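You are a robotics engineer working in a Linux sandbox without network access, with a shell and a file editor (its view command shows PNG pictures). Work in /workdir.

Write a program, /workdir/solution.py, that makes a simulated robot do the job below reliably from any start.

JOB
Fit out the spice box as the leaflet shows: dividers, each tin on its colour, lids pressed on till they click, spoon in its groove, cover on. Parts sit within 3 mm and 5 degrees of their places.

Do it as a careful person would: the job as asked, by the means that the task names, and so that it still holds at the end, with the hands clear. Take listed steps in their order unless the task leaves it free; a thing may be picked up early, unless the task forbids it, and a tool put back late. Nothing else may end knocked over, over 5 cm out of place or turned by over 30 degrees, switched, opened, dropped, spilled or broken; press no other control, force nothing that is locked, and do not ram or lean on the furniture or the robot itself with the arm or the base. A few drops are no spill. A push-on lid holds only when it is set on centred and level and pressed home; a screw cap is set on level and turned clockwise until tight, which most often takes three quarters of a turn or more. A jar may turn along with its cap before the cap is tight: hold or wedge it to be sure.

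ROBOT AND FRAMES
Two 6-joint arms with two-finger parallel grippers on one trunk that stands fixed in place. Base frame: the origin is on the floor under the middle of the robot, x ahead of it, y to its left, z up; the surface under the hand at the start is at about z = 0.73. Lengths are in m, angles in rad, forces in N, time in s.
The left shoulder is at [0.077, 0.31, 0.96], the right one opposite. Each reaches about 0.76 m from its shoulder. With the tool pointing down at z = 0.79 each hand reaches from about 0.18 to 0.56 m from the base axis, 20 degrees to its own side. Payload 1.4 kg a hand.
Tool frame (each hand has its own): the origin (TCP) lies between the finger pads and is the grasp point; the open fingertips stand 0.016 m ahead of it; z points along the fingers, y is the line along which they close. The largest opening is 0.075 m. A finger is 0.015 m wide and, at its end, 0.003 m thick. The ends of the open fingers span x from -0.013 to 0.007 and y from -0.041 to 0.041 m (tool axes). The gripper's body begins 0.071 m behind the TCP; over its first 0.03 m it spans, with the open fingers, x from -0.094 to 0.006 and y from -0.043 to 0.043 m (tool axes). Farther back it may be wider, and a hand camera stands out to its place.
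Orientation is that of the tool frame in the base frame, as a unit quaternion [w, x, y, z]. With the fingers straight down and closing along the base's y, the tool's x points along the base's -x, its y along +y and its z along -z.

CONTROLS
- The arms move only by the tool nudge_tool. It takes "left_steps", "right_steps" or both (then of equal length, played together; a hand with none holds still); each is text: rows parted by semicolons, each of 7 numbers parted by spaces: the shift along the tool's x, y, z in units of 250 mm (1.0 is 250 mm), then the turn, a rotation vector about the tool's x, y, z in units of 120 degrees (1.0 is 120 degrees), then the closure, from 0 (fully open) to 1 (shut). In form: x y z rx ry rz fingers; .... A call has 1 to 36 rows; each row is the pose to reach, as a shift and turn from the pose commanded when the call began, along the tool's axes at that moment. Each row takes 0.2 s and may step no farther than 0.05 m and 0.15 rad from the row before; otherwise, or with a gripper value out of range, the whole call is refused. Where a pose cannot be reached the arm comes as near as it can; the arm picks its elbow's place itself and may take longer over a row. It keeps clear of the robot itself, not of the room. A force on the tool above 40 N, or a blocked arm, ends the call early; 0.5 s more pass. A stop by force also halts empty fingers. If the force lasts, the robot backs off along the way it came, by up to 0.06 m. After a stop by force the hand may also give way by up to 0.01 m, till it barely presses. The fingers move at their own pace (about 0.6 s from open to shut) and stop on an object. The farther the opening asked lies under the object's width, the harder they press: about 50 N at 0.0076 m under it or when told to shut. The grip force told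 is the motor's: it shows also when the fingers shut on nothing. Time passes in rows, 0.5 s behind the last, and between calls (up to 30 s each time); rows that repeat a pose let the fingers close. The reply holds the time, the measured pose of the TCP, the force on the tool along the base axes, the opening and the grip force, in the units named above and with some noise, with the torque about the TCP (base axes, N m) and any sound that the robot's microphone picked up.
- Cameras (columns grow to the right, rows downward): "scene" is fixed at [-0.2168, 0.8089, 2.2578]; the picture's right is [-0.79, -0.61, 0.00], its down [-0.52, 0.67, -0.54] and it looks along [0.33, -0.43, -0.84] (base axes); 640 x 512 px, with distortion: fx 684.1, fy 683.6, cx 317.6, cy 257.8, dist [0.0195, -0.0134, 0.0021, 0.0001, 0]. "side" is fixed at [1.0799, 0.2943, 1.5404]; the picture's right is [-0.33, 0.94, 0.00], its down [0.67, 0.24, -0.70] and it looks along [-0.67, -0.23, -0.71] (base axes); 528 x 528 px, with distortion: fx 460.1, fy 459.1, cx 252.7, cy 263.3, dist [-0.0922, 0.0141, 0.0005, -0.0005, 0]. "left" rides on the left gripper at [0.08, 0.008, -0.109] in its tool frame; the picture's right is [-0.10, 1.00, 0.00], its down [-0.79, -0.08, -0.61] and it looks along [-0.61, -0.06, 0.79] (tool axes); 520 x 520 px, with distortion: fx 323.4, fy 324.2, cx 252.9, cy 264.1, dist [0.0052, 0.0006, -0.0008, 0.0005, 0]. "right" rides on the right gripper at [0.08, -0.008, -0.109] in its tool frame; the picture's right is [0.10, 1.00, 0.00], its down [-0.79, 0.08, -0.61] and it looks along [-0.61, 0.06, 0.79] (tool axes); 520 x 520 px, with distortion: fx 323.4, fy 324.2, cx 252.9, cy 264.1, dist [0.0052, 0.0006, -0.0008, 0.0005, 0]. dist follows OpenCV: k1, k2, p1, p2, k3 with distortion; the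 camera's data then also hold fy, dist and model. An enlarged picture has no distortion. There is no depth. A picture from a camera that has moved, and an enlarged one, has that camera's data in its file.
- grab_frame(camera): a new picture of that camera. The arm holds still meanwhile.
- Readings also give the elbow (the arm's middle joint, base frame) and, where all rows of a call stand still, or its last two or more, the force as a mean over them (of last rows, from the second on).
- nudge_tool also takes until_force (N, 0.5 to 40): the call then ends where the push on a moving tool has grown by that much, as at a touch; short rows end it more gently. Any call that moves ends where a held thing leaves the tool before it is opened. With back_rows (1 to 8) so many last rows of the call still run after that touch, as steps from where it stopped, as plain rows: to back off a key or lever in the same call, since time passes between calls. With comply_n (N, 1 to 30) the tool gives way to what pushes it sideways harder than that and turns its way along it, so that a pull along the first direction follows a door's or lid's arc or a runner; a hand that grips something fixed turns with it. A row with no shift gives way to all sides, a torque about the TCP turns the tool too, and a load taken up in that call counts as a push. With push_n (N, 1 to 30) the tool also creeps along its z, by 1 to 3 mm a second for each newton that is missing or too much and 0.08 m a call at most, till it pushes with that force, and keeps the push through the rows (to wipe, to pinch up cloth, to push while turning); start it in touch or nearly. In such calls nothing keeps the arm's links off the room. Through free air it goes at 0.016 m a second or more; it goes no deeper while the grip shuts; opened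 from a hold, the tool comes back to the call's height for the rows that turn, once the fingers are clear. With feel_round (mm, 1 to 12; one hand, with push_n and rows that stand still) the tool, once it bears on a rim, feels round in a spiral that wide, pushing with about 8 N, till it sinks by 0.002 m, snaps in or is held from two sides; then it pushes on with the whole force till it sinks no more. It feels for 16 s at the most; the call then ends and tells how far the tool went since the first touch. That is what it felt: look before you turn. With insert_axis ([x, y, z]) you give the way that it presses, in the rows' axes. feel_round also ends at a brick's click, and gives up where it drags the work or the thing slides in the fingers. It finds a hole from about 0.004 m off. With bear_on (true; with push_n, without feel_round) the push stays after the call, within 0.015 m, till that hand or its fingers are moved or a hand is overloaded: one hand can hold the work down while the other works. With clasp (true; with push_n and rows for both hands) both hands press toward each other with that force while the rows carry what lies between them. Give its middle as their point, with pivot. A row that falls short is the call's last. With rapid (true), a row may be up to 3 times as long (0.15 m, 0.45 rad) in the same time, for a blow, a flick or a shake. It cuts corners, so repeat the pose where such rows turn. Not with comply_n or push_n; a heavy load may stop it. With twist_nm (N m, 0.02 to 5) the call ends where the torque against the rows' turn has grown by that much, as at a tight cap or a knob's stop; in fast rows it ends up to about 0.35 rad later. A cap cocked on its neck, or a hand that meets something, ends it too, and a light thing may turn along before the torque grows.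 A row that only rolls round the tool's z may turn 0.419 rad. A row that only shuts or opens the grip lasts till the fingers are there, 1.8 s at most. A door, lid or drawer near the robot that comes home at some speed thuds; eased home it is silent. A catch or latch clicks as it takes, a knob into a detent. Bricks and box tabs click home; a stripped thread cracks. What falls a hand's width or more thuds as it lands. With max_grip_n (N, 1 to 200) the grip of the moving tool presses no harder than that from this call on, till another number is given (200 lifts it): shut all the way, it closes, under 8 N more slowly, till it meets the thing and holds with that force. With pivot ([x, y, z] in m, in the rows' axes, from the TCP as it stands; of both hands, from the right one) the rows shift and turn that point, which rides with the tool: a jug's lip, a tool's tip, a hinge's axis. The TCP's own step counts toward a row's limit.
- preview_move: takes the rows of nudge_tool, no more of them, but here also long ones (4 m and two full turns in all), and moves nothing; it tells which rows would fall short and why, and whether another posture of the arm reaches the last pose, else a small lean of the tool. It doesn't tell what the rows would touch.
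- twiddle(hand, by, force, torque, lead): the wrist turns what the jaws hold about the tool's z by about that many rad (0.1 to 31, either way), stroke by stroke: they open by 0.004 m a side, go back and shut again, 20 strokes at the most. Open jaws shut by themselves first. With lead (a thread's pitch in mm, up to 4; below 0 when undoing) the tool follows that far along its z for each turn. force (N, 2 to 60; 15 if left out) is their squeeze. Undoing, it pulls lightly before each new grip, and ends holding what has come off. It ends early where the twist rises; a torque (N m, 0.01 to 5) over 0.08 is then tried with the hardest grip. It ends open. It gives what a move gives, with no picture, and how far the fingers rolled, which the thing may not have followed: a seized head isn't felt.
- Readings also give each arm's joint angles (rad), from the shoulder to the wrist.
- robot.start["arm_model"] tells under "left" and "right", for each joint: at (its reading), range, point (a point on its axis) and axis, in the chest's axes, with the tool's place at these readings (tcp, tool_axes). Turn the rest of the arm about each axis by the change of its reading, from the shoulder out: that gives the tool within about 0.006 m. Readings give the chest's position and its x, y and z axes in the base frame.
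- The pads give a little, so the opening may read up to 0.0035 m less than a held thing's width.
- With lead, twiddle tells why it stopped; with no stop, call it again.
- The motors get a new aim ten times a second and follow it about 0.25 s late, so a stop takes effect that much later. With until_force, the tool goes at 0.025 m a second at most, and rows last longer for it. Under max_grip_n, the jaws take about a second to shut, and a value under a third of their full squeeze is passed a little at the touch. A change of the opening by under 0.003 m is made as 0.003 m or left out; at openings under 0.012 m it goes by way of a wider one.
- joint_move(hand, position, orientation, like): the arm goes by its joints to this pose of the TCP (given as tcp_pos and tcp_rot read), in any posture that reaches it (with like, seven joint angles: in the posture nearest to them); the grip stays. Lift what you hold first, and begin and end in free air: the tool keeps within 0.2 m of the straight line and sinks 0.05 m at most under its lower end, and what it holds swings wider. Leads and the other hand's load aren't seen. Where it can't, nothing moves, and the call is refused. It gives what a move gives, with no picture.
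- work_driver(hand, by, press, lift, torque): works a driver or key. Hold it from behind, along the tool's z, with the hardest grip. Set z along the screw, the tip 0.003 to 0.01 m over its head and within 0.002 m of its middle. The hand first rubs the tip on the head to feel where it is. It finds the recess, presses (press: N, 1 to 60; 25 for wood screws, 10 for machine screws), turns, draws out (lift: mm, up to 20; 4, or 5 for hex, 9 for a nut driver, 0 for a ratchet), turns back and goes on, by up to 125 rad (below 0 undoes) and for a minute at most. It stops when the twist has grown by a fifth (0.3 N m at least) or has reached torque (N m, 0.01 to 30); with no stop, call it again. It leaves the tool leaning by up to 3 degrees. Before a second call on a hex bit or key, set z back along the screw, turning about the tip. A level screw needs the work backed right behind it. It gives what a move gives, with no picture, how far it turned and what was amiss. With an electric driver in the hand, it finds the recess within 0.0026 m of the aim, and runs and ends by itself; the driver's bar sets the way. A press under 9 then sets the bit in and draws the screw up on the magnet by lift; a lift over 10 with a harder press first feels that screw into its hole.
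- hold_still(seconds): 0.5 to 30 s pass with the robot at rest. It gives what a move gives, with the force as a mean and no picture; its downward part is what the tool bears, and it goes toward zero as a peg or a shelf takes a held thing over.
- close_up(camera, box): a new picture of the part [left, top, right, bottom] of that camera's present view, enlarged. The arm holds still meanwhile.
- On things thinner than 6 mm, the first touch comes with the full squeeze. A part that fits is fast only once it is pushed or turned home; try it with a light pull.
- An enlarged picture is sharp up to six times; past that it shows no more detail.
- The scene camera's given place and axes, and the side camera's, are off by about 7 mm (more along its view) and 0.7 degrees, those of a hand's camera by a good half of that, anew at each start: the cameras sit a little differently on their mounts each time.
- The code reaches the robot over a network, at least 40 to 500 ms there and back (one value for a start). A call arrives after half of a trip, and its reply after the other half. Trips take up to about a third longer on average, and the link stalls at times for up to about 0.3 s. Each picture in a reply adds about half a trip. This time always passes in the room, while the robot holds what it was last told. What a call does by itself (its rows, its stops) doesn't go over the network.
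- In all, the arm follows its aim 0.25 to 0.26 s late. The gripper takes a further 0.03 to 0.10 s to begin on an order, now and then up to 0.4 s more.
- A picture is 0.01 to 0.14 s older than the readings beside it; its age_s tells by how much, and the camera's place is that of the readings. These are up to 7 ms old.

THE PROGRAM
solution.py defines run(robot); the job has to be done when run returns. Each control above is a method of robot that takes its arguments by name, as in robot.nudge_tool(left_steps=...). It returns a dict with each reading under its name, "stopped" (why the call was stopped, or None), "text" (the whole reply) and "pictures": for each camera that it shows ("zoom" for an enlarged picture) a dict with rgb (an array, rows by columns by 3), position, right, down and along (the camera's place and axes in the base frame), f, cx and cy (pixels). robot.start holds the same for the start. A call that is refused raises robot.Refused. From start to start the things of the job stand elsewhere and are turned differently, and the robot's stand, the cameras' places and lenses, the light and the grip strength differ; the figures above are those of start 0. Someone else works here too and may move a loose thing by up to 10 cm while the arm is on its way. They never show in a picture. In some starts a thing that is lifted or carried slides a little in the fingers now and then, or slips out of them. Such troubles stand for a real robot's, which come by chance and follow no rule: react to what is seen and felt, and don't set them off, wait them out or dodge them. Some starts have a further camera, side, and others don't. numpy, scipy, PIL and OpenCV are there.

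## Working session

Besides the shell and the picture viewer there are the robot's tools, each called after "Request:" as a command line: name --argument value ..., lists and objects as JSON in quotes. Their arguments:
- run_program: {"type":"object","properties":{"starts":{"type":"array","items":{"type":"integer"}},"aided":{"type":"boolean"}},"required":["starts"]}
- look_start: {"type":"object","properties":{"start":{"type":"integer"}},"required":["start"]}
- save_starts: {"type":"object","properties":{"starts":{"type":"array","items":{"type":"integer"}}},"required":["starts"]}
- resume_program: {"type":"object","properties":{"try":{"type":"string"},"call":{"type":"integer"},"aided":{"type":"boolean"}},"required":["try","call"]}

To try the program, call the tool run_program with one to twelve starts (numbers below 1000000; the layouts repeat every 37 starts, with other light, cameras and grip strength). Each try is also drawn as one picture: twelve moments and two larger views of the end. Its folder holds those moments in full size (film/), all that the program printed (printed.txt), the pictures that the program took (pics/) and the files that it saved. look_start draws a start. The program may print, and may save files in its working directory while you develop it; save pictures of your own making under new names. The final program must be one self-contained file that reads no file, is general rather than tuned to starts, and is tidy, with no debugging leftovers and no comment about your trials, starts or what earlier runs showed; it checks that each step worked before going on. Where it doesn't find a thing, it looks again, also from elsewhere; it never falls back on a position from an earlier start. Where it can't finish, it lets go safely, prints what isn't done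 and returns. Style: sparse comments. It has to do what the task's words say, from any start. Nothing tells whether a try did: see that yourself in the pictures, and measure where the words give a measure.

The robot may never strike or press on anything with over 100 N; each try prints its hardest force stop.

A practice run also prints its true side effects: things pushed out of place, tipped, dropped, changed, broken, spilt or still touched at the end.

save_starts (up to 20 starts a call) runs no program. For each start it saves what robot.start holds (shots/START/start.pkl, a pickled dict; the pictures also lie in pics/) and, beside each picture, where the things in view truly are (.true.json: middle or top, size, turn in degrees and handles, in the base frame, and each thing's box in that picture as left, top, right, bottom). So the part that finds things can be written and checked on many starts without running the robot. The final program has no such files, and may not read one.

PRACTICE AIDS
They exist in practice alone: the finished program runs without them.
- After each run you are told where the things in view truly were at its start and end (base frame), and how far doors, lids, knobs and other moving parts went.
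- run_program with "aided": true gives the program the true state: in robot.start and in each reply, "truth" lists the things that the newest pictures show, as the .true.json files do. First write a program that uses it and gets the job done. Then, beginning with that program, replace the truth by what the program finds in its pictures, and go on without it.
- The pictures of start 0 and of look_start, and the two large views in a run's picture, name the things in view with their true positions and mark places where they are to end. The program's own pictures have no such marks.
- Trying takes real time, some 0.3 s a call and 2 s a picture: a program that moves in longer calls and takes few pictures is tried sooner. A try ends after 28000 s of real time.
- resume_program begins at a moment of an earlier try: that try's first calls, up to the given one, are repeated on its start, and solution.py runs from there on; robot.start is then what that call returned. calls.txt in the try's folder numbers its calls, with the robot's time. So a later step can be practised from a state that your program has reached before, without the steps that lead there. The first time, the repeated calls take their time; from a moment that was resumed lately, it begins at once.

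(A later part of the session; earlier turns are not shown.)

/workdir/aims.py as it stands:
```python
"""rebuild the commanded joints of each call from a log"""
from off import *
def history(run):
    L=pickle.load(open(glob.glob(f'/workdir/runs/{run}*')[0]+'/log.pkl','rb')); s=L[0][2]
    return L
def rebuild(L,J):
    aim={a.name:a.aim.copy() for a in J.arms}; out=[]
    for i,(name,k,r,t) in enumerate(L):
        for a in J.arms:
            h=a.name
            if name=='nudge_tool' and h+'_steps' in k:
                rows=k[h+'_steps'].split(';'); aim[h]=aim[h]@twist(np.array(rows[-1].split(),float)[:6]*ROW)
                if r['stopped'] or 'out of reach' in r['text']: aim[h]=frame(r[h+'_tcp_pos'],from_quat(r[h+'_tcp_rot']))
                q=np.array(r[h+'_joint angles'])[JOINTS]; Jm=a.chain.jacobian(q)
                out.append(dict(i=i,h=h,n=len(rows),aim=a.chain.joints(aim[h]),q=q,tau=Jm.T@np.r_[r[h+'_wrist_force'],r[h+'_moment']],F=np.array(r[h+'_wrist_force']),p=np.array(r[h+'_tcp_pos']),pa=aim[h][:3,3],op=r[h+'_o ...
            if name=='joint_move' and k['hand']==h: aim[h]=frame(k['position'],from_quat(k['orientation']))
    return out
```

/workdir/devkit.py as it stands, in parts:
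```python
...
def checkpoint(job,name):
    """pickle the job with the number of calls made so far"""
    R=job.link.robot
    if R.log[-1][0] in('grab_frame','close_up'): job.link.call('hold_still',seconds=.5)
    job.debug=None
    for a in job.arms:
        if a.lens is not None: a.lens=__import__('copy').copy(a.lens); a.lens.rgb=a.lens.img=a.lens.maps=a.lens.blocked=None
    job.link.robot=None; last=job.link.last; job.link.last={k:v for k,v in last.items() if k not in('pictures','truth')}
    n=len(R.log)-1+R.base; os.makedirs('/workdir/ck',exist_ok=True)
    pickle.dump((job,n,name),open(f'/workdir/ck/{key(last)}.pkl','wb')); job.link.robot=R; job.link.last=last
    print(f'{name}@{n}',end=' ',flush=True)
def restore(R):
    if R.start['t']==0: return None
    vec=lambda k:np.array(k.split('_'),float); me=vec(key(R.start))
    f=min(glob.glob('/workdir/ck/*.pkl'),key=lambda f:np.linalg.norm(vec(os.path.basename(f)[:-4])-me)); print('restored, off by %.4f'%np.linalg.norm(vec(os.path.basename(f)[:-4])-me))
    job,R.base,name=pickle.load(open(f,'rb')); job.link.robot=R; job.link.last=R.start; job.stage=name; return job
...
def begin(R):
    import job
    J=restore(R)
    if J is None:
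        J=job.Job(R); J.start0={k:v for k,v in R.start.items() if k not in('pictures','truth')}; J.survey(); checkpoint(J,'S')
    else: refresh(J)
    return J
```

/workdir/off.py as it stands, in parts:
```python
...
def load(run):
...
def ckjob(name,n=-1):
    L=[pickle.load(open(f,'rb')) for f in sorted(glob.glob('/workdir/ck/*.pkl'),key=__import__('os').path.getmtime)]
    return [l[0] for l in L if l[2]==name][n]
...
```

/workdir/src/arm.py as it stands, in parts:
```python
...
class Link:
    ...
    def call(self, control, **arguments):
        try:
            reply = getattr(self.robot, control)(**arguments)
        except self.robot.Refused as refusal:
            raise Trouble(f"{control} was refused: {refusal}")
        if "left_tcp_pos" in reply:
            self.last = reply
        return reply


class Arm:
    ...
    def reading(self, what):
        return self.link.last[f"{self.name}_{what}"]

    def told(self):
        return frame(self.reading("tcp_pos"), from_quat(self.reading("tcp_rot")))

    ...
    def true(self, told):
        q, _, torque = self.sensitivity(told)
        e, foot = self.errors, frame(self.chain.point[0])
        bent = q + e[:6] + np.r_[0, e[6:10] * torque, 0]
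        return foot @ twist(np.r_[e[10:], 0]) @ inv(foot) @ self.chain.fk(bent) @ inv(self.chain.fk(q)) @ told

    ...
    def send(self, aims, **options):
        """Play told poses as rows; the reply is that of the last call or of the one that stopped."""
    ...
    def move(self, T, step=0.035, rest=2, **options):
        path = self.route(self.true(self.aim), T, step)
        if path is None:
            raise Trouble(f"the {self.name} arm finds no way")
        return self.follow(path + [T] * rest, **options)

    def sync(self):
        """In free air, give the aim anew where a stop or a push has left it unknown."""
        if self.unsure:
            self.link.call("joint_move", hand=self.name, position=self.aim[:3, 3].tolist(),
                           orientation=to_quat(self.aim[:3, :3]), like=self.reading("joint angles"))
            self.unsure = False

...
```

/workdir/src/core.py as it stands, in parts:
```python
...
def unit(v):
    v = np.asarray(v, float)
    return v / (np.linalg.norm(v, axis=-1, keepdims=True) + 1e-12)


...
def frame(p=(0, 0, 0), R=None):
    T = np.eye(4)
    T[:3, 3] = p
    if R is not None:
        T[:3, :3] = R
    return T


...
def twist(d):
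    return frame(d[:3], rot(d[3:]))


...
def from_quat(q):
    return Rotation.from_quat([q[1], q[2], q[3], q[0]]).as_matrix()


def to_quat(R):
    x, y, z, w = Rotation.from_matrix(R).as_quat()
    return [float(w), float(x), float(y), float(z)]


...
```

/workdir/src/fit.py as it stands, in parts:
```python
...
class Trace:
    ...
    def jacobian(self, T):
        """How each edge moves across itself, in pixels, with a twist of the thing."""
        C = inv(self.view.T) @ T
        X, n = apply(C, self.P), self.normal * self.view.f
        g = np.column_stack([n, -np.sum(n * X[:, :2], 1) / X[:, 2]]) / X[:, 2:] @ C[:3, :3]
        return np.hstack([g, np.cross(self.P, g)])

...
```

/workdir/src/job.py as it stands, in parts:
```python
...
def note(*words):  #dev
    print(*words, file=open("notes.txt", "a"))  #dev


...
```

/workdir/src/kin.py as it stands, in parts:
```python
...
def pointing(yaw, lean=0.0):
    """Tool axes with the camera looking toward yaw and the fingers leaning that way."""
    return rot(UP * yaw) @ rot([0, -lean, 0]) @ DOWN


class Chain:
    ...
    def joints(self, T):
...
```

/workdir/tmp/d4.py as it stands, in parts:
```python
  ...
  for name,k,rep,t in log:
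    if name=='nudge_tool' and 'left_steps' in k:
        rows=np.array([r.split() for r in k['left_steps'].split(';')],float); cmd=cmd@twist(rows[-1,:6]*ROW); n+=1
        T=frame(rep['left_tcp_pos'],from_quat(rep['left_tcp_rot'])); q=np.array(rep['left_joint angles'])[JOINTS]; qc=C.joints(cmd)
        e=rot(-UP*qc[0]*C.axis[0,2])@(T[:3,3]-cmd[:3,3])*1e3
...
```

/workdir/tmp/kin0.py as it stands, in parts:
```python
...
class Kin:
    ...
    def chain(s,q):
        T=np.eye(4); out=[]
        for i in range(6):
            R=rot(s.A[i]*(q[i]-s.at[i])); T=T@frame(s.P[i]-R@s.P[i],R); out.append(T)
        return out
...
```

```bash
cd /workdir && cat > tmp/ik1.py <<'E'
from aims import *
np.set_printoptions(precision=2,suppress=True,linewidth=190)
L=history('027'); J=ckjob('S',0); a=J.arms[0]
print(L[0][2]['left_tcp_pos'], a.aim[:3,3], J.arms[1].aim[:3,3])
best=None
for f in glob.glob('/workdir/ck/*.pkl'):
    j,n,name=pickle.load(open(f,'rb'))
    if name=='S' and np.linalg.norm(np.subtract(j.link.last['left_tcp_pos'],L[0][2]['left_tcp_pos']))<.001: J=j
a=J.arms[0]; aim=a.aim.copy()
for i,(name,k,r,t) in enumerate(L[1:]):
    if name=='nudge_tool':
        rows=k['left_steps'].split(';'); aim=aim@twist(np.array(rows[-1].split(),float)[:6]*ROW)
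    if 'left_tcp_pos' not in r: continue
    q=np.array(r['left_joint angles'])[JOINTS]; Jm=a.chain.jacobian(q)
    tau=Jm.T@np.r_[r.get('left_mean force',r['left_wrist_force']),r['left_moment']]
    T=frame(r['left_tcp_pos'],from_quat(r['left_tcp_rot']))
    print(i,name[:4],r['t'],'q-aim',np.degrees(q-a.chain.joints(aim)),'tau',tau,'q-ik',np.degrees(q-a.chain.joints(T))[1:4])
E
./py tmp/ik1.py
```

```text
[0.3429, 0.4047, 0.9687] [0.35 0.4  0.97] [ 0.36 -0.26  0.97]
2 nudg 79.5 q-aim [-0.01 -0.24 -0.21 -0.06 -0.12 -0.43] tau [ 0.06  0.9   1.84  1.79 -0.01 -0.03] q-ik [ 0.09 -0.17  0.2 ]
3 nudg 80.7 q-aim [-0.12 -0.23  0.41 -0.77 -0.12 -0.44] tau [ 0.39 -0.09 -0.33 -0.39 -0.12  0.02] q-ik [ 0.03 -0.01  0.09]
4 hold 82.9 q-aim [-0.12 -0.23  0.41 -0.77 -0.12 -0.32] tau [ 0.01 -0.66 -1.14 -1.05  0.05 -0.02] q-ik [-0.08  0.22 -0.14]
5 nudg 84.1 q-aim [-0.01 -0.12 -0.11 -0.45 -0.12 -0.32] tau [ 0.06  0.94  1.83  1.76 -0.02  0.01] q-ik [ 0.11 -0.1   0.06]
6 hold 86.3 q-aim [-0.01 -0.   -0.39 -0.05 -0.12 -0.32] tau [ 0.12  1.34  2.48  2.35 -0.03 -0.04] q-ik [ 0.06 -0.    0.02]
7 nudg 87.5 q-aim [ 0.11  0.4  -0.51  0.95 -0.12 -0.32] tau [-0.03 -1.03 -1.65 -1.46 -0.02 -0.04] q-ik [-0.04  0.23 -0.09]
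8 hold 89.8 q-aim [-0.01  0.28 -0.51  0.61 -0.12 -0.32] tau [-0.01 -0.97 -1.62 -1.45  0.01 -0.06] q-ik [-0.08  0.03 -0.06]
9 nudg 90.9 q-aim [-0.12  0.46 -0.97  1.21 -0.12 -0.32] tau [-0.6  -0.64 -1.03 -0.93  0.21 -0.09] q-ik [ 0.21 -0.44  0.39]
10 hold 93.2 q-aim [-0.12  0.4  -0.68  0.92 -0.12 -0.32] tau [ 0.13 -1.08 -1.85 -1.7  -0.06 -0.07] q-ik [ 0.08 -0.21  0.09]
11 nudg 94.3 q-aim [-0.01  0.28  0.12  0.55 -0.06 -0.32] tau [-0.04 -0.94 -2.48 -2.59 -0.01 -0.05] q-ik [ 0.12 -0.16  0.15]
12 hold 96.6 q-aim [-0.01  0.17  0.12  0.32 -0.06 -0.32] tau [-0.02 -1.01 -2.44 -2.51  0.01 -0.05] q-ik [-0.13  0.15 -0.14]
13 nudg 97.9 q-aim [-0.01  0.17  0.41 -0.68 -0.12 -0.32] tau [ 0.09 -0.15 -1.4  -1.73 -0.03 -0.08] q-ik [-0.03  0.1  -0.14]
14 hold 100.2 q-aim [-0.01  0.17  0.41 -0.68 -0.12 -0.32] tau [ 0.07  0.64  0.05 -0.37 -0.03 -0.05] q-ik [-0.06  0.2  -0.19]
15 nudg 103.4 q-aim [-0.12 -0.23 -0.22 -0.36 -0.12 -0.32] tau [ 0.36  1.1   1.73  1.52 -0.1  -0.01] q-ik [-0.16  0.17 -0.13]
16 hold 105.6 q-aim [-0.12 -0.12 -0.22 -0.36 -0.12 -0.32] tau [ 0.11  0.16  0.62  0.7  -0.02 -0.03] q-ik [ 0.04 -0.   -0.04]
17 nudg 108.8 q-aim [-0.01 -0.12  0.52 -0.67 -0.12 -0.26] tau [ 0.12  0.34  0.2   0.02 -0.03 -0.02] q-ik [-0.03  0.12 -0.09]
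18 hold 111.0 q-aim [-0.01 -0.23  0.69 -0.67 -0.12 -0.26] tau [ 0.14 -0.97 -1.96 -1.9  -0.03 -0.07] q-ik [-0.   -0.04 -0.02]
19 nudg 114.2 q-aim [-0.01  0.29  0.12  0.33 -0.12 -0.26] tau [-0.38 -0.83 -2.39 -2.58  0.12 -0.08] q-ik [ 0.09 -0.16  0.09]
20 hold 116.5 q-aim [-0.01  0.29  0.12  0.33 -0.12 -0.26] tau [ 0.15 -1.07 -2.41 -2.42 -0.09 -0.03] q-ik [ 0.09 -0.14  0.06]
21 nudg 119.6 q-aim [-0.01 -0.    0.29  0.24 -0.06 -0.26] tau [-0.1  -1.25 -1.94 -1.67  0.01 -0.02] q-ik [-0.14  0.32 -0.2 ]
22 hold 121.9 q-aim [-0.01 -0.    0.29  0.24 -0.06 -0.26] tau [ 0.11 -1.14 -1.85 -1.64 -0.06 -0.08] q-ik [-0.14  0.32 -0.2 ]
23 nudg 125.1 q-aim [-0.01 -0.    0.12  0.03 -0.06 -0.27] tau [ 0.22  0.84  1.24  1.07 -0.1   0.06] q-ik [-0.16  0.32 -0.14]
24 hold 127.3 q-aim [-0.01  0.06  0.    0.03 -0.06 -0.27] tau [ 0.03  1.31  1.74  1.42 -0.03 -0.01] q-ik [-0.02  0.09  0.02]
25 nudg 130.5 q-aim [-0.01 -0.12  0.   -0.16 -0.12 -0.26] tau [ 0.28 -1.   -1.27 -1.   -0.1   0.03] q-ik [ 0.03 -0.09  0.05]
26 hold 132.7 q-aim [-0.01 -0.12  0.12 -0.16 -0.12 -0.26] tau [ 0.02 -0.95 -1.19 -0.94  0.02 -0.01] q-ik [ 0.08 -0.08  0.11]
27 nudg 133.9 q-aim [-0.01 -0.   -0.21 -0.17 -0.12 -0.26] tau [-0.02  0.35  0.51  0.42  0.01 -0.08] q-ik [0.02 0.08 0.08]
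28 hold 136.2 q-aim [-0.01 -0.   -0.21 -0.17 -0.12 -0.26] tau [ 0.02 -0.6  -0.59 -0.4  -0.01 -0.01] q-ik [ 0.06 -0.02  0.14]
29 nudg 137.3 q-aim [-0.01 -0.   -0.08 -0.17 -0.06 -0.26] tau [-0.34  1.71  2.32  1.86  0.13 -0.02] q-ik [ 0.13 -0.24  0.19]
30 hold 139.7 q-aim [-0.01 -0.   -0.19 -0.17 -0.06 -0.26] tau [ 0.01  1.28  1.96  1.68 -0.04  0.03] q-ik [ 0.09 -0.25  0.13]
31 nudg 140.8 q-aim [-0.12  0.17 -1.01  0.24 -0.12 -0.26] tau [-0.17  1.4   2.67  2.56  0.08 -0.02] q-ik [-0.06  0.06 -0.07]
32 hold 143.1 q-aim [-0.12  0.17 -1.01  0.35 -0.12 -0.26] tau [ 0.04  1.41  2.56  2.43 -0.01 -0.02] q-ik [ 0.04 -0.16  0.16]
33 nudg 144.3 q-aim [-0.12  0.17 -0.4   0.35 -0.12 -0.27] tau [-0.05  1.3   1.83  1.54 -0.01  0.  ] q-ik [-0.09  0.19 -0.05]
34 hold 146.5 q-aim [-0.12  0.17 -0.51  0.35 -0.12 -0.27] tau [-0.01  1.34  1.99  1.72  0.02  0.01] q-ik [ 0.02 -0.1   0.12]
35 nudg 147.7 q-aim [-0.01 -0.04 -0.39 -0.17 -0.12 -0.27] tau [-0.33  1.01  2.15  2.14  0.1  -0.06] q-ik [-0.3   0.6  -0.37]
36 hold 149.9 q-aim [-0.01  0.07 -0.57  0.01 -0.12 -0.27] tau [-0.01  1.49  2.63  2.45 -0.01 -0.04] q-ik [-0.07  0.12 -0.12]
37 nudg 151.1 q-aim [-0.01 -0.32  0.98 -0.17 -0.12 -0.27] tau [-0.21  0.48  0.57  0.45  0.09 -0.04] q-ik [ 0.02 -0.01 -0.  ]
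38 hold 153.3 q-aim [-0.01 -0.32  0.7  -0.17 -0.12 -0.27] tau [ 0.06  1.32  1.99  1.74 -0.05 -0.01] q-ik [-0.02  0.04 -0.05]
39 nudg 154.5 q-aim [-0.01  0.24 -0.4  -0.05 -0.12 -0.15] tau [ 0.01 -1.35 -1.51 -1.09  0.02 -0.05] q-ik [-0.07  0.08 -0.03]
40 hold 156.8 q-aim [-0.01  0.24 -0.28 -0.05 -0.12 -0.15] tau [ 0.01 -0.97 -1.36 -1.15 -0.   -0.05] q-ik [-0.23  0.47 -0.26]
41 nudg 158.1 q-aim [-0.12  0.74 -0.97  0.41 -0.12 -0.27] tau [ 0.25 -1.17 -2.03 -1.89 -0.09  0.06] q-ik [ 0.01  0.03 -0.07]
42 hold 160.4 q-aim [-0.12  0.17  0.58  0.01 -0.12 -0.27] tau [ 0.07  0.24 -0.65 -0.98 -0.   -0.03] q-ik [ 0.07 -0.17  0.07]
43 nudg 163.0 q-aim [ 0.22  0.47 -0.13  0.31 -0.18  0.01] tau [-0.13 -0.29 -1.48 -1.18 -0.03 -0.05] q-ik [-0.    0.02  0.05]
44 nudg 164.2 q-aim [ 0.11  0.3   0.09 -0.46 -0.18 -0.11] tau [-0.27  0.7   1.17  0.62  0.06 -0.01] q-ik [-0.01  0.05 -0.03]
45 hold 166.4 q-aim [ 0.11  0.3  -0.03 -0.28 -0.18 -0.11] tau [ 0.02  0.63  1.1   0.59 -0.02  0.01] q-ik [ 0.02 -0.01  0.07]
46 nudg 167.6 q-aim [-0.06  0.19 -0.03 -0.48 -0.17 -0.11] tau [ 0.08  0.74  1.13  0.55 -0.05  0.04] q-ik [ 0.   -0.06  0.01]
47 hold 169.8 q-aim [ 0.05  0.19 -0.03 -0.37 -0.17 -0.11] tau [-0.07  0.06 -0.51 -0.53  0.03 -0.  ] q-ik [ 0.09 -0.13  0.1 ]
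48 nudg 171.0 q-aim [ 0.05  0.19 -0.03  0.52 -0.18 -0.11] tau [ 0.17  0.12 -0.02 -0.09 -0.11  0.08] q-ik [-0.    0.03  0.03]
49 hold 173.2 q-aim [ 0.05  0.19 -0.03  0.52 -0.18 -0.11] tau [ 0.05  0.14 -0.03 -0.11 -0.03 -0.01] q-ik [ 0.    0.07 -0.01]
50 nudg 174.4 q-aim [ 0.05  0.19 -0.03  0.54 -0.06 -0.11] tau [ 0.42  0.92  1.56  0.95 -0.25  0.07] q-ik [-0.01 -0.03  0.04]
51 hold 176.6 q-aim [ 0.05  0.19 -0.03  0.32 -0.18 -0.11] tau [ 0.09  0.08  0.07  0.04 -0.07  0.01] q-ik [-0.    0.02 -0.02]
52 nudg 177.8 q-aim [ 0.05  0.07  0.09  0.4  -0.06 -0.11] tau [-0.01 -0.32 -1.84 -1.52 -0.05  0.  ] q-ik [-0.11  0.05 -0.03]
53 hold 180.1 q-aim [ 0.05  0.07  0.09  0.34 -0.06 -0.11] tau [ 0.03 -0.24 -1.2  -0.96 -0.02 -0.02] q-ik [-0.1   0.12 -0.07]
54 nudg 181.2 q-aim [ 0.11  0.07  0.09 -0.37 -0.18 -0.11] tau [ 0.12  0.49 -0.03 -0.39 -0.07 -0.01] q-ik [-0.1   0.17 -0.15]
55 hold 183.4 q-aim [ 0.11  0.07  0.09 -0.37 -0.06 -0.11] tau [ 0.1   0.3  -0.04 -0.27 -0.12  0.01] q-ik [-0.09  0.18 -0.17]
56 nudg 186.6 q-aim [ 0.05  0.07 -0.03 -0.28 -0.18 -0.11] tau [-0.23  1.01  1.48  0.7   0.07 -0.05] q-ik [-0.02 -0.   -0.02]
57 hold 188.9 q-aim [ 0.05  0.07 -0.03 -0.28 -0.18 -0.11] tau [ 0.04  0.77  1.15  0.57 -0.03  0.03] q-ik [-0.    0.01 -0.05]
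58 nudg 192.1 q-aim [ 0.05  0.07  0.09 -0.48 -0.17 -0.11] tau [-0.14  0.6   1.02  0.52 -0.    0.03] q-ik [-0.02 -0.06  0.02]
59 hold 194.3 q-aim [ 0.05  0.07  0.09 -0.37 -0.17 -0.11] tau [ 0.05  0.57  0.96  0.48 -0.08  0.03] q-ik [-0.08  0.07 -0.04]
60 nudg 197.5 q-aim [-0.06  0.07  0.26  0.23 -0.18 -0.11] tau [ 0.07  0.31  0.23  0.03 -0.02 -0.  ] q-ik [ 0.01 -0.03  0.08]
61 hold 199.7 q-aim [-0.06  0.07  0.26  0.23 -0.18 -0.11] tau [ 0.01  0.38  0.11 -0.13  0.    0.  ] q-ik [0.   0.03 0.03]
62 nudg 202.9 q-aim [ 0.05  0.07 -0.2   0.43 -0.18 -0.11] tau [ 0.05 -0.46 -0.41 -0.05 -0.04  0.02] q-ik [ 0.02 -0.08  0.03]
63 hold 205.1 q-aim [ 0.05  0.07 -0.2   0.55 -0.06 -0.11] tau [ 0.02  0.14  0.36  0.26  0.01 -0.01] q-ik [ 0.03 -0.04  0.1 ]
64 nudg 208.3 q-aim [-0.06  0.07 -0.14  0.51 -0.06 -0.11] tau [-0.14 -0.29 -0.72 -0.48  0.05 -0.01] q-ik [ 0.06 -0.07  0.05]
65 hold 210.6 q-aim [-0.06  0.07 -0.14  0.51 -0.06 -0.11] tau [-0.02  0.1   0.25  0.2  -0.04  0.01] q-ik [ 0.02  0.01 -0.02]
66 nudg 213.7 q-aim [-0.06  0.02  0.26 -0.37 -0.18 -0.11] tau [ 0.09  0.78  0.68  0.11 -0.02 -0.02] q-ik [-0.    0.01  0.01]
67 hold 216.0 q-aim [-0.06  0.02  0.2  -0.37 -0.18 -0.11] tau [-0.    0.76  0.71  0.17 -0.01  0.01] q-ik [ 0.07 -0.1   0.11]
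68 nudg 217.1 q-aim [ 0.05  0.02  0.16 -0.26 -0.06 -0.11] tau [ 0.17 -0.38 -1.55 -1.26 -0.09  0.03] q-ik [ 0.05 -0.08  0.09]
69 hold 219.4 q-aim [ 0.05  0.02  0.27 -0.26 -0.06 -0.11] tau [ 0.03 -0.34 -1.56 -1.28 -0.04  0.04] q-ik [ 0.09 -0.05  0.14]
70 nudg 220.5 q-aim [ 0.05  0.02  0.35 -0.26 -0.06 -0.11] tau [ 0.34 -0.6  -1.65 -1.16 -0.18 -0.01] q-ik [-0.05  0.17 -0.07]
71 hold 222.8 q-aim [ 0.05 -0.1   0.35 -0.37 -0.06 -0.11] tau [-0.02 -0.4  -1.44 -1.13  0.01  0.  ] q-ik [-0.1   0.05 -0.13]
72 nudg 224.0 q-aim [ 0.05  0.02  0.1  -0.2  -0.06 -0.11] tau [-0.08  0.02  0.24  0.16  0.04 -0.02] q-ik [-0.07  0.1   0.03]
73 hold 226.2 q-aim [ 0.05  0.02  0.1  -0.26 -0.18 -0.11] tau [-0.   -0.2  -0.18 -0.05  0.01  0.03] q-ik [-0.07  0.1  -0.03]
74 nudg 227.5 q-aim [-0.06  0.02  0.09 -0.2  -0.18 -0.11] tau [-0.04 -0.38 -0.91 -0.64  0.01 -0.01] q-ik [ 0.08  0.02 -0.08]
75 hold 229.8 q-aim [-0.06  0.02  0.2  -0.2  -0.18 -0.11] tau [ 0.04 -0.32 -0.78 -0.51  0.02  0.  ] q-ik [0.1  0.02 0.01]
76 nudg 230.9 q-aim [-0.06 -0.43  0.26 -0.2  -0.06 -0.11] tau [ 0.08  0.19  0.47  0.31 -0.07  0.03] q-ik [-0.04  0.05  0.01]
77 hold 233.2 q-aim [-0.06 -0.43  0.26 -0.2  -0.06 -0.11] tau [ 0.03 -0.18  0.28  0.39 -0.05 -0.01] q-ik [-0.13  0.16 -0.12]
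78 nudg 234.3 q-aim [ 0.05 -0.52  0.26 -0.2  -0.06 -0.11] tau [-0.09 -0.19  0.4   0.5   0.02  0.03] q-ik [-0.06 -0.08  0.08]
79 hold 236.6 q-aim [-0.06 -0.41  0.26 -0.26 -0.06 -0.11] tau [-0.05 -0.44  0.08  0.35 -0.01  0.02] q-ik [ 0.06 -0.14  0.09]
80 nudg 237.8 q-aim [-0.18  0.09 -0.03 -0.2  -0.18 -0.11] tau [ 0.13  0.15  0.52  0.38 -0.07  0.03] q-ik [-0.04  0.08 -0.15]
81 hold 240.1 q-aim [-0.18 -0.02  0.09 -0.2  -0.18 -0.11] tau [ 0.08 -0.22 -0.62 -0.46 -0.08  0.02] q-ik [-0.14  0.15 -0.12]
82 nudg 241.2 q-aim [-0.06 -0.1   0.37 -0.2  -0.06 -0.11] tau [ 0.08 -0.11 -1.35 -1.19 -0.08 -0.02] q-ik [-0.06  0.06 -0.14]
83 hold 243.5 q-aim [-0.06 -0.1   0.37 -0.2  -0.06 -0.11] tau [ 0.01  0.22 -0.26 -0.37 -0.04  0.03] q-ik [-0.08  0.06 -0.13]
```

```bash
cd /workdir && cat > solution.py <<'E'
import sys; sys.path.insert(0,'/workdir')
from devkit import *
from job import *
@harness
def run(R):
    np.set_printoptions(precision=2,suppress=True,linewidth=170)
    J=begin(R); arm=J.arms[0]
    Q=lambda: np.degrees(np.array(arm.reading('joint angles'))[JOINTS]-arm.chain.joints(arm.aim))[1:4]
    def rep(tag): note(tag,J.link.last['t'],Q(),(arm.told()[:3,3]-arm.aim[:3,3])*1e3,arm.reading('wrist_force')[0])
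    T=frame(np.r_[arm.chain.base+.53*np.array([np.cos(-.4),np.sin(-.4)]),.86],pointing(-.4,.26)); arm.move(T,rest=4); rep('at')
    for k in range(8): J.link.call('hold_still',seconds=.5); rep('hold')
    for k in range(8): arm.send([arm.aim]); rep('zero')
    out=np.array([np.cos(-.4),np.sin(-.4),0])
    for k in range(14): arm.send([frame(-out*.0002)@arm.aim]); rep('in')
    for k in range(4): J.link.call('hold_still',seconds=.5); rep('hold')
    for k in range(3):
        arm.unsure=True; arm.sync(); rep('joint')
        J.link.call('hold_still',seconds=.5); rep('hold')
E
```

```text
(no output)
```

Request:
resume_program --try "020_start0" --call 40

```text
start 0: the program ran to its end; ended at 123 s after 43 calls; force stops 0; side effects: none; picture: runs/028_start0/film.png
truly, at the start (base frame, m): spice box middle [0.515, 0.132, 0.749], turned -97.0 degrees; long divider middle [0.387, 0.411, 0.749], turned -75.0 degrees; short divider middle [0.355, 0.402, 0.749], turned -75.0 degrees; short divider middle [0.322, 0.393, 0.749], turned -75.0 degrees; cardamom tin middle [0.441, -0.033, 0.751], turned -157.0 degrees; ginger tin middle [0.277, -0.081, 0.751], turned -19.0 degrees; cinnamon tin middle [0.477, -0.176, 0.751], turned -102.0 degrees; cloves tin middle [0.352, -0.193, 0.751], turned 137.0 degrees; pepper tin middle [0.421, -0.284, 0.751], turned -115.0 degrees; fennel tin middle [0.362, -0.037, 0.751], turned 23.0 degrees; steel spice spoon middle [0.339, 0.245, 0.733], turned 124.0 degrees; spice box cover middle [0.528, 0.37, 0.768], turned -88.0 degrees; tin lid middle [0.555, -0.028, 0.742], turned 154.0 degrees; tin lid middle [0.39, -0.114, 0.742], turned -167.0 degrees; tin lid middle [0.335, -0.327, 0.742], turned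 -169.0 degrees; tin lid middle [0.687, -0.237, 0.742], turned -78.0 degrees
truly, at the end (base frame, m): spice box middle [0.515, 0.132, 0.749], turned -97.0 degrees; long divider middle [0.387, 0.411, 0.749], turned -75.0 degrees; short divider middle [0.355, 0.402, 0.749], turned -75.0 degrees; short divider middle [0.322, 0.393, 0.749], turned -75.0 degrees; cardamom tin middle [0.441, -0.033, 0.751], turned -157.0 degrees; ginger tin middle [0.277, -0.081, 0.751], turned -19.0 degrees; cinnamon tin middle [0.477, -0.176, 0.751], turned -102.0 degrees; cloves tin middle [0.352, -0.193, 0.751], turned 137.0 degrees; pepper tin middle [0.421, -0.284, 0.751], turned -115.0 degrees; fennel tin middle [0.362, -0.037, 0.751], turned 23.0 degrees; steel spice spoon middle [0.339, 0.245, 0.733], turned 124.0 degrees; spice box cover middle [0.528, 0.37, 0.768], turned -88.0 degrees; tin lid middle [0.555, -0.028, 0.742], turned 154.0 degrees; tin lid middle [0.39, -0.114, 0.742], turned -167.0 degrees; tin lid middle [0.335, -0.327, 0.742], turned -169.0 degrees; tin lid middle [0.687, -0.237, 0.742], turned -78.0 degrees
restored, off by 0.0004
```

```bash
cd /workdir && cat runs/028*/notes.txt
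```

```text
at 79.7 [-0.24 -0.13 -0.17] [ 1.64 -0.29  2.63] -9.3
hold 80.9 [-0.24 -0.13 -0.17] [ 1.64 -0.29  2.63] -7.6
hold 82.2 [-0.13 -0.13 -0.17] [ 1.74 -0.29  2.63] -6.3
hold 83.4 [-0.13 -0.13 -0.17] [ 1.74 -0.29  2.63] -5.9
hold 84.7 [-0.13 -0.13 -0.17] [ 1.74 -0.29  2.63] -6.9
hold 86.0 [-0.13 -0.25 -0.17] [ 1.74 -0.29  2.63] -6.1
hold 87.2 [-0.13 -0.25 -0.17] [ 1.84 -0.29  2.63] -5.1
hold 88.5 [-0.13 -0.25 -0.17] [ 1.84 -0.29  2.63] -5.6
hold 89.7 [-0.13 -0.25 -0.17] [ 1.84 -0.29  2.63] -3.9
zero 90.7 [-0.13 -0.25 -0.17] [ 1.84 -0.29  2.53] -3.6
zero 91.6 [-0.13 -0.25 -0.17] [ 1.84 -0.29  2.53] -4.3
zero 92.6 [-0.13 -0.25 -0.17] [ 1.84 -0.29  2.53] -3.4
zero 93.5 [-0.13 -0.25 -0.17] [ 1.84 -0.29  2.53] -3.4
zero 94.5 [-0.13 -0.25 -0.17] [ 1.84 -0.29  2.53] -3.7
zero 95.5 [-0.13 -0.25 -0.17] [ 1.84 -0.29  2.43] -3.3
zero 96.4 [-0.13 -0.25 -0.11] [ 1.84 -0.29  2.43] -3.0
zero 97.4 [-0.13 -0.25 -0.11] [ 1.84 -0.29  2.43] -3.1
in 98.3 [-0.   -0.5   0.01] [ 2.03 -0.27  2.43] -2.1
in 99.3 [ 0.13 -0.75  0.13] [ 2.21 -0.35  2.43] -2.8
in 100.3 [ 0.31 -0.59  0.36] [ 0.09  0.18 -0.67] 5.5
in 101.2 [0.15 0.26 0.59] [-3.32  1.9  -3.37] 8.1
in 102.2 [ 0.1  -0.38  0.08] [ 0.76 -0.58  1.03] -7.6
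in 103.1 [ 0.22 -0.39  0.31] [ 0.05  0.14 -0.27] 4.7
in 104.1 [ 0.34 -0.51  0.42] [ 0.43  0.56 -0.27] -3.6
in 105.1 [ 0.46 -0.85  0.53] [ 0.62  0.49 -0.17] -3.2
in 106.0 [ 0.64 -0.57  0.64] [-1.6   1.11 -3.27] 9.6
in 107.0 [ 0.7  -0.62  0.64] [-1.52  0.63 -3.67] 11.0
in 108.0 [0.18 0.19 0.46] [-2.93  1.45 -2.87] 10.4
in 108.9 [0.3  0.02 0.45] [-2.35  1.27 -2.77] 9.4
in 109.9 [ 0.41 -0.2   0.56] [-2.16  1.2  -2.77] 9.7
in 110.8 [ 0.52 -0.42  0.66] [-1.98  1.12 -2.67] 8.8
hold 112.1 [ 0.52 -0.42  0.66] [-1.98  1.12 -2.57] 7.9
hold 113.3 [ 0.41 -0.42  0.66] [-1.98  1.12 -2.47] 7.9
hold 114.6 [ 0.41 -0.42  0.66] [-1.98  1.12 -2.37] 7.3
hold 115.9 [ 0.41 -0.42  0.66] [-1.98  1.12 -2.37] 7.1
joint 116.8 [ 0.41 -0.42  0.66] [-1.88  1.12 -2.37] 6.5
hold 118.1 [ 0.41 -0.07  0.6 ] [-2.48  0.62 -3.57] 10.0
joint 119.0 [ 0.41 -0.07  0.49] [-2.38  0.62 -3.47] 9.5
hold 120.3 [ 0.41 -0.07  0.49] [-2.48  0.62 -3.37] 9.3
joint 121.2 [ 0.41 -0.07  0.49] [-2.48  0.62 -3.37] 8.6
hold 122.5 [ 0.41 -0.07  0.49] [-2.48  0.62 -3.27] 8.1
```

```bash
cd /workdir && cat > tmp/kp.py <<'E'
from aims import *
np.set_printoptions(precision=2,suppress=True,linewidth=190)
L=history('026')
for f in glob.glob('/workdir/ck/*.pkl'):
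    j,n,name=pickle.load(open(f,'rb'))
    if np.linalg.norm(np.subtract(j.link.last['left_tcp_pos'],L[0][2]['left_tcp_pos']))<.001 and abs(j.link.last['t']-L[0][2]['t'])<1: J=j
H=rebuild(L,J)
for h in H:
    if h['F'][2]>7:
        a=J.arms[h['h']=='right']; Jm=a.chain.jacobian(h['q']); rad=np.r_[unit(h['p'][:2]-a.chain.base),0]
        print(h['i'],h['h'][0],'Fz %.0f Fr %.0f'%(h['F'][2],h['F']@rad),'dq',np.degrees(h['q']-h['aim']),'lever z',Jm[2,1:5],'r',(rad@Jm[:3])[1:4],'dz %.1f'%(1e3*(h['p']-h['pa'])[2]))
E
./py tmp/kp.py; python - <<'E'
import json
d=json.load(open('/workdir/shots/0/pics/000_left.true.json')) if __import__('os').path.exists('/workdir/shots/0/pics/000_left.true.json') else None
import glob; print(glob.glob('/workdir/shots/0/**/*',recursive=True))
E
```

```text
271 l Fz 9 Fr 6 dq [ 0.11 -0.36 -0.29  0.94  0.05 -0.51] lever z [-0.53 -0.3  -0.05 -0.  ] r [-0.14 -0.28 -0.24] dz 4.1
274 l Fz 13 Fr 1 dq [ 0.16 -0.55 -0.98  1.76  0.16 -0.51] lever z [-0.53 -0.3  -0.05 -0.  ] r [-0.15 -0.28 -0.24] dz 8.9
277 l Fz 19 Fr -1 dq [ 0.11 -1.23 -0.63  1.58  0.28 -0.51] lever z [-0.53 -0.3  -0.05 -0.  ] r [-0.15 -0.28 -0.24] dz 12.9
280 l Fz 21 Fr -5 dq [ 0.17 -1.54 -0.86  1.72  0.45 -0.4 ] lever z [-0.53 -0.3  -0.06 -0.  ] r [-0.15 -0.28 -0.24] dz 16.9
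283 l Fz 27 Fr -5 dq [ 0.17 -1.71 -1.21  2.18  0.56 -0.4 ] lever z [-0.53 -0.3  -0.06  0.  ] r [-0.15 -0.29 -0.24] dz 20.1
286 l Fz 30 Fr -6 dq [ 0.17 -1.79 -1.4   2.91  0.56 -0.4 ] lever z [-0.53 -0.3  -0.05  0.  ] r [-0.16 -0.29 -0.24] dz 21.5
289 l Fz 35 Fr -6 dq [ 0.17 -2.18 -1.31  3.26  0.56 -0.4 ] lever z [-0.53 -0.3  -0.05  0.  ] r [-0.16 -0.29 -0.24] dz 24.1
292 l Fz 8 Fr -9 dq [ 0.17 -0.32 -0.8   0.16  0.33 -0.4 ] lever z [-0.53 -0.31 -0.06 -0.  ] r [-0.15 -0.28 -0.24] dz 6.6
323 l Fz 12 Fr -7 dq [ 0.07 -0.6  -0.59  1.23 -0.41 -0.23] lever z [-0.48 -0.3  -0.07  0.  ] r [-0.15 -0.34 -0.23] dz 6.9
326 l Fz 20 Fr -3 dq [-0.05 -0.97 -0.78  0.65 -0.41 -0.23] lever z [-0.48 -0.3  -0.07  0.  ] r [-0.15 -0.34 -0.23] dz 11.8
329 l Fz 26 Fr -7 dq [ 0.07 -1.54 -0.99  1.15 -0.41 -0.23] lever z [-0.49 -0.3  -0.07  0.  ] r [-0.15 -0.34 -0.23] dz 16.3
332 l Fz 29 Fr -11 dq [-0.05 -1.56 -1.06  1.52 -0.53 -0.23] lever z [-0.48 -0.3  -0.07  0.  ] r [-0.16 -0.34 -0.23] dz 16.5
335 l Fz 34 Fr -11 dq [ 0.07 -2.05 -0.98  2.1  -0.53 -0.12] lever z [-0.48 -0.3  -0.07  0.  ] r [-0.16 -0.35 -0.23] dz 19.6
338 l Fz 16 Fr -5 dq [-0.08  0.05 -0.11  0.06 -0.06  0.02] lever z [-0.49 -0.31 -0.08  0.  ] r [-0.15 -0.34 -0.23] dz 0.0
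376 l Fz 12 Fr 2 dq [-0.05 -0.82 -0.28  1.24  0.1  -0.46] lever z [-0.5  -0.27 -0.02  0.  ] r [-0.16 -0.29 -0.24] dz 7.7
379 l Fz 16 Fr -7 dq [-0.05 -1.24 -0.35  1.62  0.1  -0.46] lever z [-0.5  -0.27 -0.02  0.  ] r [-0.16 -0.29 -0.24] dz 12.0
382 l Fz 24 Fr -1 dq [-0.05 -1.63 -0.6   2.2   0.1  -0.46] lever z [-0.5  -0.27 -0.03  0.  ] r [-0.16 -0.29 -0.24] dz 15.9
385 l Fz 28 Fr -4 dq [-0.05 -2.11 -0.68  2.76  0.1  -0.46] lever z [-0.5  -0.27 -0.03  0.  ] r [-0.16 -0.3  -0.24] dz 19.5
388 l Fz 30 Fr -4 dq [-0.05 -2.09 -0.89  3.24  0.1  -0.46] lever z [-0.5  -0.27 -0.02  0.  ] r [-0.17 -0.3  -0.24] dz 21.1
424 r Fz 8 Fr 6 dq [-0.41 -0.91  1.33 -0.48  0.45  0.53] lever z [-0.56 -0.33 -0.08 -0.  ] r [-0.14 -0.27 -0.23] dz 1.2
427 r Fz 12 Fr -1 dq [-0.41 -1.15  0.85  0.18  0.45  0.53] lever z [-0.56 -0.33 -0.08 -0.  ] r [-0.14 -0.27 -0.23] dz 5.8
430 r Fz 18 Fr -0 dq [-0.41 -1.81  1.28  0.01  0.45  0.53] lever z [-0.56 -0.33 -0.08 -0.  ] r [-0.15 -0.28 -0.23] dz 10.4
433 r Fz 21 Fr -6 dq [-0.41 -2.05  0.81  0.55  0.45  0.53] lever z [-0.56 -0.33 -0.08 -0.  ] r [-0.15 -0.28 -0.23] dz 14.7
436 r Fz 25 Fr -9 dq [-0.41 -2.38  0.67  0.39  0.45  0.42] lever z [-0.56 -0.33 -0.08 -0.  ] r [-0.15 -0.28 -0.23] dz 18.8
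439 r Fz 29 Fr -9 dq [-0.3  -2.56  0.58  0.14  0.17  0.42] lever z [-0.56 -0.33 -0.09 -0.  ] r [-0.15 -0.28 -0.23] dz 21.5
442 r Fz 29 Fr -11 dq [-0.18 -2.54  0.55  0.26  0.17  0.53] lever z [-0.56 -0.33 -0.09 -0.  ] r [-0.16 -0.29 -0.23] dz 21.8
['/workdir/shots/0/start.pkl', '/workdir/shots/0/pics', '/workdir/shots/0/pics/000_scene.png', '/workdir/shots/0/pics/000_left.json', '/workdir/shots/0/pics/000_left.png', '/workdir/shots/0/pics/000_side.true.json', '/workdir/shots/0/pics/000_scene.json', '/workdir/shots/0/pics/000_scene.true.json', '/workdir/shots/0/pics/000_right.true.json', '/workdir/shots/0/pics/000_right.png', '/workdir/shots/0/pics/000_left.true.json', '/workdir/shots/0/pics/000_side.json', '/workdir/shots/0/pics/000_right.json', '/workdir/shots/0/pics/000_side.png']
```

View /workdir/start0/pics/000_side.png

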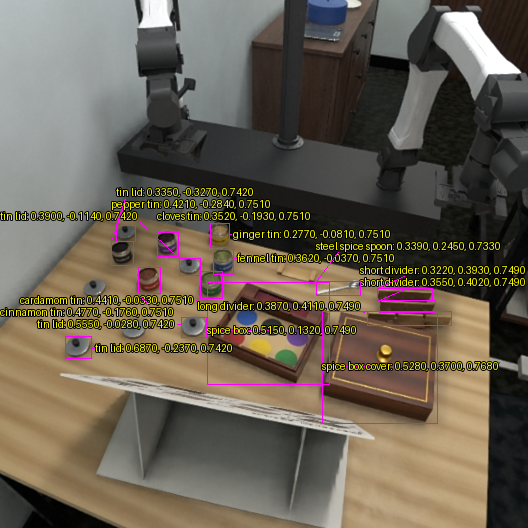

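```bash
cd /workdir && cat > solution.py <<'E'
import sys; sys.path.insert(0,'/workdir')
from devkit import *
from job import *
@harness
def run(R):
    np.set_printoptions(precision=2,suppress=True,linewidth=170)
    J=begin(R); arm=J.arms[0]
    Q=lambda: np.degrees(np.array(arm.reading('joint angles'))[JOINTS]-arm.chain.joints(arm.aim))[1:4]
    def rep(tag):
        q=arm.chain.joints(arm.told()); tau=arm.chain.jacobian(q).T@np.r_[arm.reading('wrist_force'),arm.reading('moment')]
        note(tag,J.link.last['t'],Q(),(arm.told()[:3,3]-arm.aim[:3,3])*1e3,'aim err %.2f'%(Q()[1]+tau[2]*.125))
    T=frame(np.r_[arm.chain.base+.53*np.array([np.cos(-.4),np.sin(-.4)]),.86],pointing(-.4,.26)); arm.move(T,rest=4); rep('at')
    out=np.array([np.cos(-.4),np.sin(-.4),0])
    def jm(T):
        q=np.zeros(7); q[JOINTS]=arm.chain.joints(T); arm.aim=T
        J.link.call('joint_move',hand='left',position=T[:3,3].tolist(),orientation=to_quat(T[:3,:3]),like=q.tolist())
    for k in range(12): jm(frame(-out*.0002)@arm.aim); rep('jin')
    for k in range(6):
        jm(arm.chain.fk(arm.chain.joints(arm.aim)+np.radians(.5)*np.eye(6)[3]*(1 if k<3 else -1))); rep('j4')
    for k in range(12): arm.send([frame(out*.0002)@arm.aim]*3); rep('out3')
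E
```

```text
(no output)
```

Request:
resume_program --try "020_start0" --call 40

```text
start 0: the program ran to its end; ended at 114 s after 33 calls; force stops 0; side effects: none; picture: runs/029_start0/film.png
truly, at the start (base frame, m): spice box middle [0.515, 0.132, 0.749], turned -97.0 degrees; long divider middle [0.387, 0.411, 0.749], turned -75.0 degrees; short divider middle [0.355, 0.402, 0.749], turned -75.0 degrees; short divider middle [0.322, 0.393, 0.749], turned -75.0 degrees; cardamom tin middle [0.441, -0.033, 0.751], turned -157.0 degrees; ginger tin middle [0.277, -0.081, 0.751], turned -19.0 degrees; cinnamon tin middle [0.477, -0.176, 0.751], turned -102.0 degrees; cloves tin middle [0.352, -0.193, 0.751], turned 137.0 degrees; pepper tin middle [0.421, -0.284, 0.751], turned -115.0 degrees; fennel tin middle [0.362, -0.037, 0.751], turned 23.0 degrees; steel spice spoon middle [0.339, 0.245, 0.733], turned 124.0 degrees; spice box cover middle [0.528, 0.37, 0.768], turned -88.0 degrees; tin lid middle [0.555, -0.028, 0.742], turned 154.0 degrees; tin lid middle [0.39, -0.114, 0.742], turned -167.0 degrees; tin lid middle [0.335, -0.327, 0.742], turned -169.0 degrees; tin lid middle [0.687, -0.237, 0.742], turned -78.0 degrees
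truly, at the end (base frame, m): spice box middle [0.515, 0.132, 0.749], turned -97.0 degrees; long divider middle [0.387, 0.411, 0.749], turned -75.0 degrees; short divider middle [0.355, 0.402, 0.749], turned -75.0 degrees; short divider middle [0.322, 0.393, 0.749], turned -75.0 degrees; cardamom tin middle [0.441, -0.033, 0.751], turned -157.0 degrees; ginger tin middle [0.277, -0.081, 0.751], turned -19.0 degrees; cinnamon tin middle [0.477, -0.176, 0.751], turned -102.0 degrees; cloves tin middle [0.352, -0.193, 0.751], turned 137.0 degrees; pepper tin middle [0.421, -0.284, 0.751], turned -115.0 degrees; fennel tin middle [0.362, -0.037, 0.751], turned 23.0 degrees; steel spice spoon middle [0.339, 0.245, 0.733], turned 124.0 degrees; spice box cover middle [0.528, 0.37, 0.768], turned -88.0 degrees; tin lid middle [0.555, -0.028, 0.742], turned 154.0 degrees; tin lid middle [0.39, -0.114, 0.742], turned -167.0 degrees; tin lid middle [0.335, -0.327, 0.742], turned -169.0 degrees; tin lid middle [0.687, -0.237, 0.742], turned -78.0 degrees
restored, off by 0.0004
```

```bash
cd /workdir && cat runs/029*/notes.txt
```

```text
at 79.7 [-0.07 -0.36 -0.17] [ 2.04 -0.39  2.53] aim err -0.07
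jin 80.7 [0.17 0.02 0.24] [-1.37  0.23 -1.97] aim err -0.20
jin 81.6 [ 0.18 -0.06  0.24] [-1.29  0.45 -2.17] aim err 0.07
jin 82.6 [0.31 0.1  0.36] [-2.21  0.88 -3.67] aim err -0.19
jin 83.6 [ 0.44 -0.14  0.36] [-1.92  0.8  -3.57] aim err -0.42
jin 84.5 [ 0.56 -0.38  0.48] [-1.74  0.72 -3.57] aim err -0.64
jin 85.5 [ 0.68 -0.62  0.59] [-1.55  0.64 -3.47] aim err -0.86
jin 86.5 [0.11 0.29 0.42] [-2.97  0.86 -3.27] aim err 0.23
jin 87.4 [0.35 0.06 0.42] [-2.58  0.59 -3.17] aim err 0.12
jin 88.4 [ 0.47 -0.11  0.47] [-2.    0.81 -3.67] aim err -0.39
jin 89.3 [ 0.47 -0.34  0.46] [-1.72  0.63 -3.57] aim err -0.62
jin 90.3 [ 0.58 -0.56  0.57] [-1.53  0.55 -3.47] aim err -0.84
jin 91.3 [0.13 0.42 0.39] [-3.35  1.37 -3.87] aim err 0.12
j4 92.3 [-0.09 -0.17 -0.39] [ 1.92 -1.05  1.28] aim err 0.09
j4 93.2 [-0.08  0.51 -0.6 ] [ 0.39 -0.97 -1.19] aim err 0.67
j4 94.2 [-0.19  0.49 -0.8 ] [ 1.47 -0.69 -0.47] aim err 0.66
j4 95.2 [ 0.45 -1.3   0.27] [ 2.64 -1.05  2.38] aim err -1.34
j4 96.1 [0.06 0.29 0.38] [-2.48  1.1  -1.78] aim err 0.43
j4 97.1 [-0.04  0.67  0.2 ] [-2.99  1.14 -2.67] aim err 0.79
out3 98.5 [-0.16  0.67  0.09] [-2.68  1.02 -2.17] aim err 0.82
out3 99.8 [-0.27  0.89 -0.02] [-2.76  1.   -2.07] aim err 1.05
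out3 101.2 [-0.39  0.31 -0.3 ] [0.55 0.08 1.83] aim err 0.64
out3 102.6 [-0.51  0.54 -0.41] [0.47 0.16 1.83] aim err 0.81
out3 103.9 [-0.23 -0.15 -0.35] [ 2.29 -0.67  2.53] aim err 0.19
out3 105.3 [-0.06 -0.32 -0.34] [ 2.6  -0.99  2.13] aim err -0.09
out3 106.7 [-0.18 -0.08 -0.34] [ 2.32 -0.81  2.13] aim err -0.12
out3 108.0 [-0.3   0.16 -0.46] [ 2.13 -0.73  2.03] aim err 0.11
out3 109.4 [-0.08 -0.06 -0.4 ] [ 2.45 -1.15  2.23] aim err 0.22
out3 110.7 [-0.21  0.07 -0.52] [ 2.26 -1.18  2.23] aim err 0.38
out3 112.1 [-0.34  0.31 -0.64] [ 2.18 -1.1   2.23] aim err 0.56
out3 113.5 [-0.46  0.56 -0.76] [ 2.   -1.02  2.23] aim err 0.81
```

```bash
cd /workdir && cat > tmp/ik2.py <<'E'
from aims import *
np.set_printoptions(precision=2,suppress=True,linewidth=190)
L=history('029')
for f in glob.glob('/workdir/ck/*.pkl'):
    j,n,name=pickle.load(open(f,'rb'))
    if name=='S' and np.linalg.norm(np.subtract(j.link.last['left_tcp_pos'],L[0][2]['left_tcp_pos']))<.001: J=j
a=J.arms[0]; aim=a.aim.copy()
for i,(name,k,r,t) in enumerate(L[1:]):
    if name=='nudge_tool':
        rows=k['left_steps'].split(';'); aim=aim@twist(np.array(rows[-1].split(),float)[:6]*ROW)
    if name=='joint_move': aim=frame(k['position'],from_quat(k['orientation']))
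    if 'left_tcp_pos' not in r: continue
    T=frame(r['left_tcp_pos'],from_quat(r['left_tcp_rot'])); q=np.array(r['left_joint angles'])[JOINTS]; Jm=a.chain.jacobian(q)
    tau=Jm.T@np.r_[r.get('left_mean force',r['left_wrist_force']),r['left_moment']]
    qa=a.chain.joints(aim); D=lambda T:np.degrees(a.chain.joints(T)-qa)[2]
    print(i,name[:4],aim[:3,3]*1e3,'est',np.degrees(q-qa)[1:3]+tau[1:3]*.125,'pos %.2f'%D(frame(np.round(aim[:3,3],3),aim[:3,:3])),'quat %.2f'%D(frame(aim[:3,3],from_quat(np.round(to_quat(aim[:3,:3]),3)))), r['text'].split('\n')[0][:80] if not r['text'].startswith('t:') else '')
E
./py tmp/ik2.py
```

```text
2 nudg [555.06  88.49 866.37] est [ 0.01 -0.2 ] pos -0.04 quat 0.17 
3 join [554.87  88.57 866.37] est [ 0.08 -0.2 ] pos 0.21 quat 0.16 
4 join [554.69  88.65 866.37] est [0.32 0.07] pos -0.04 quat 0.16 
5 join [554.51  88.72 866.37] est [ 0.16 -0.19] pos -0.29 quat 0.16 
6 join [554.32  88.8  866.37] est [ 0.31 -0.42] pos 0.58 quat 0.16 
7 join [554.14  88.88 866.37] est [ 0.46 -0.64] pos 0.34 quat 0.16 
8 join [553.95  88.96 866.37] est [ 0.59 -0.86] pos 0.10 quat 0.15 
9 join [553.77  89.04 866.37] est [0.16 0.23] pos -0.13 quat 0.15 
10 join [553.58  89.11 866.37] est [0.43 0.12] pos -0.36 quat 0.15 
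11 join [553.4   89.19 866.37] est [ 0.35 -0.39] pos 0.46 quat 0.15 
12 join [553.22  89.27 866.37] est [ 0.33 -0.62] pos 0.23 quat 0.15 
13 join [553.03  89.35 866.37] est [ 0.44 -0.83] pos 0.01 quat 0.15 
14 join [552.85  89.43 866.37] est [-0.03  0.12] pos -0.22 quat 0.14 
15 join [550.88  90.25 866.12] est [0.04 0.09] pos -0.19 quat 0.22 
16 join [548.91  91.07 865.89] est [0.06 0.67] pos -0.16 quat -0.15 
17 join [546.93  91.89 865.67] est [-0.07  0.66] pos -0.13 quat -0.08 
18 join [548.86  91.05 865.92] est [ 0.38 -1.35] pos -0.19 quat -0.15 
19 join [550.78  90.2  866.18] est [0.18 0.43] pos -0.25 quat 0.22 
20 join [552.69  89.36 866.47] est [0.07 0.79] pos -0.31 quat 0.14 
21 nudg [552.88  89.28 866.47] est [-0.    0.81] pos -0.09 quat 0.15 
22 nudg [553.06  89.2  866.47] est [-0.15  1.01] pos 0.13 quat 0.15 
23 nudg [553.24  89.12 866.47] est [-0.2   0.64] pos 0.36 quat 0.15 
24 nudg [553.43  89.04 866.47] est [-0.35  0.82] pos 0.59 quat 0.15 
25 nudg [553.61  88.96 866.47] est [-0.06  0.15] pos -0.23 quat 0.15 
26 nudg [553.79  88.88 866.47] est [ 0.11 -0.02] pos -0.00 quat 0.15 
27 nudg [553.98  88.81 866.47] est [-0.26 -0.15] pos 0.23 quat 0.16 
28 nudg [554.16  88.73 866.47] est [-0.39  0.1 ] pos 0.47 quat 0.16 
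29 nudg [554.34  88.65 866.47] est [0.08 0.23] pos 0.71 quat 0.16 
30 nudg [554.53  88.57 866.48] est [-0.01  0.36] pos -0.15 quat 0.16 
31 nudg [554.71  88.49 866.48] est [-0.19  0.56] pos -0.39 quat 0.16 
32 nudg [554.89  88.41 866.48] est [-0.33  0.78] pos -0.15 quat 0.16 
```

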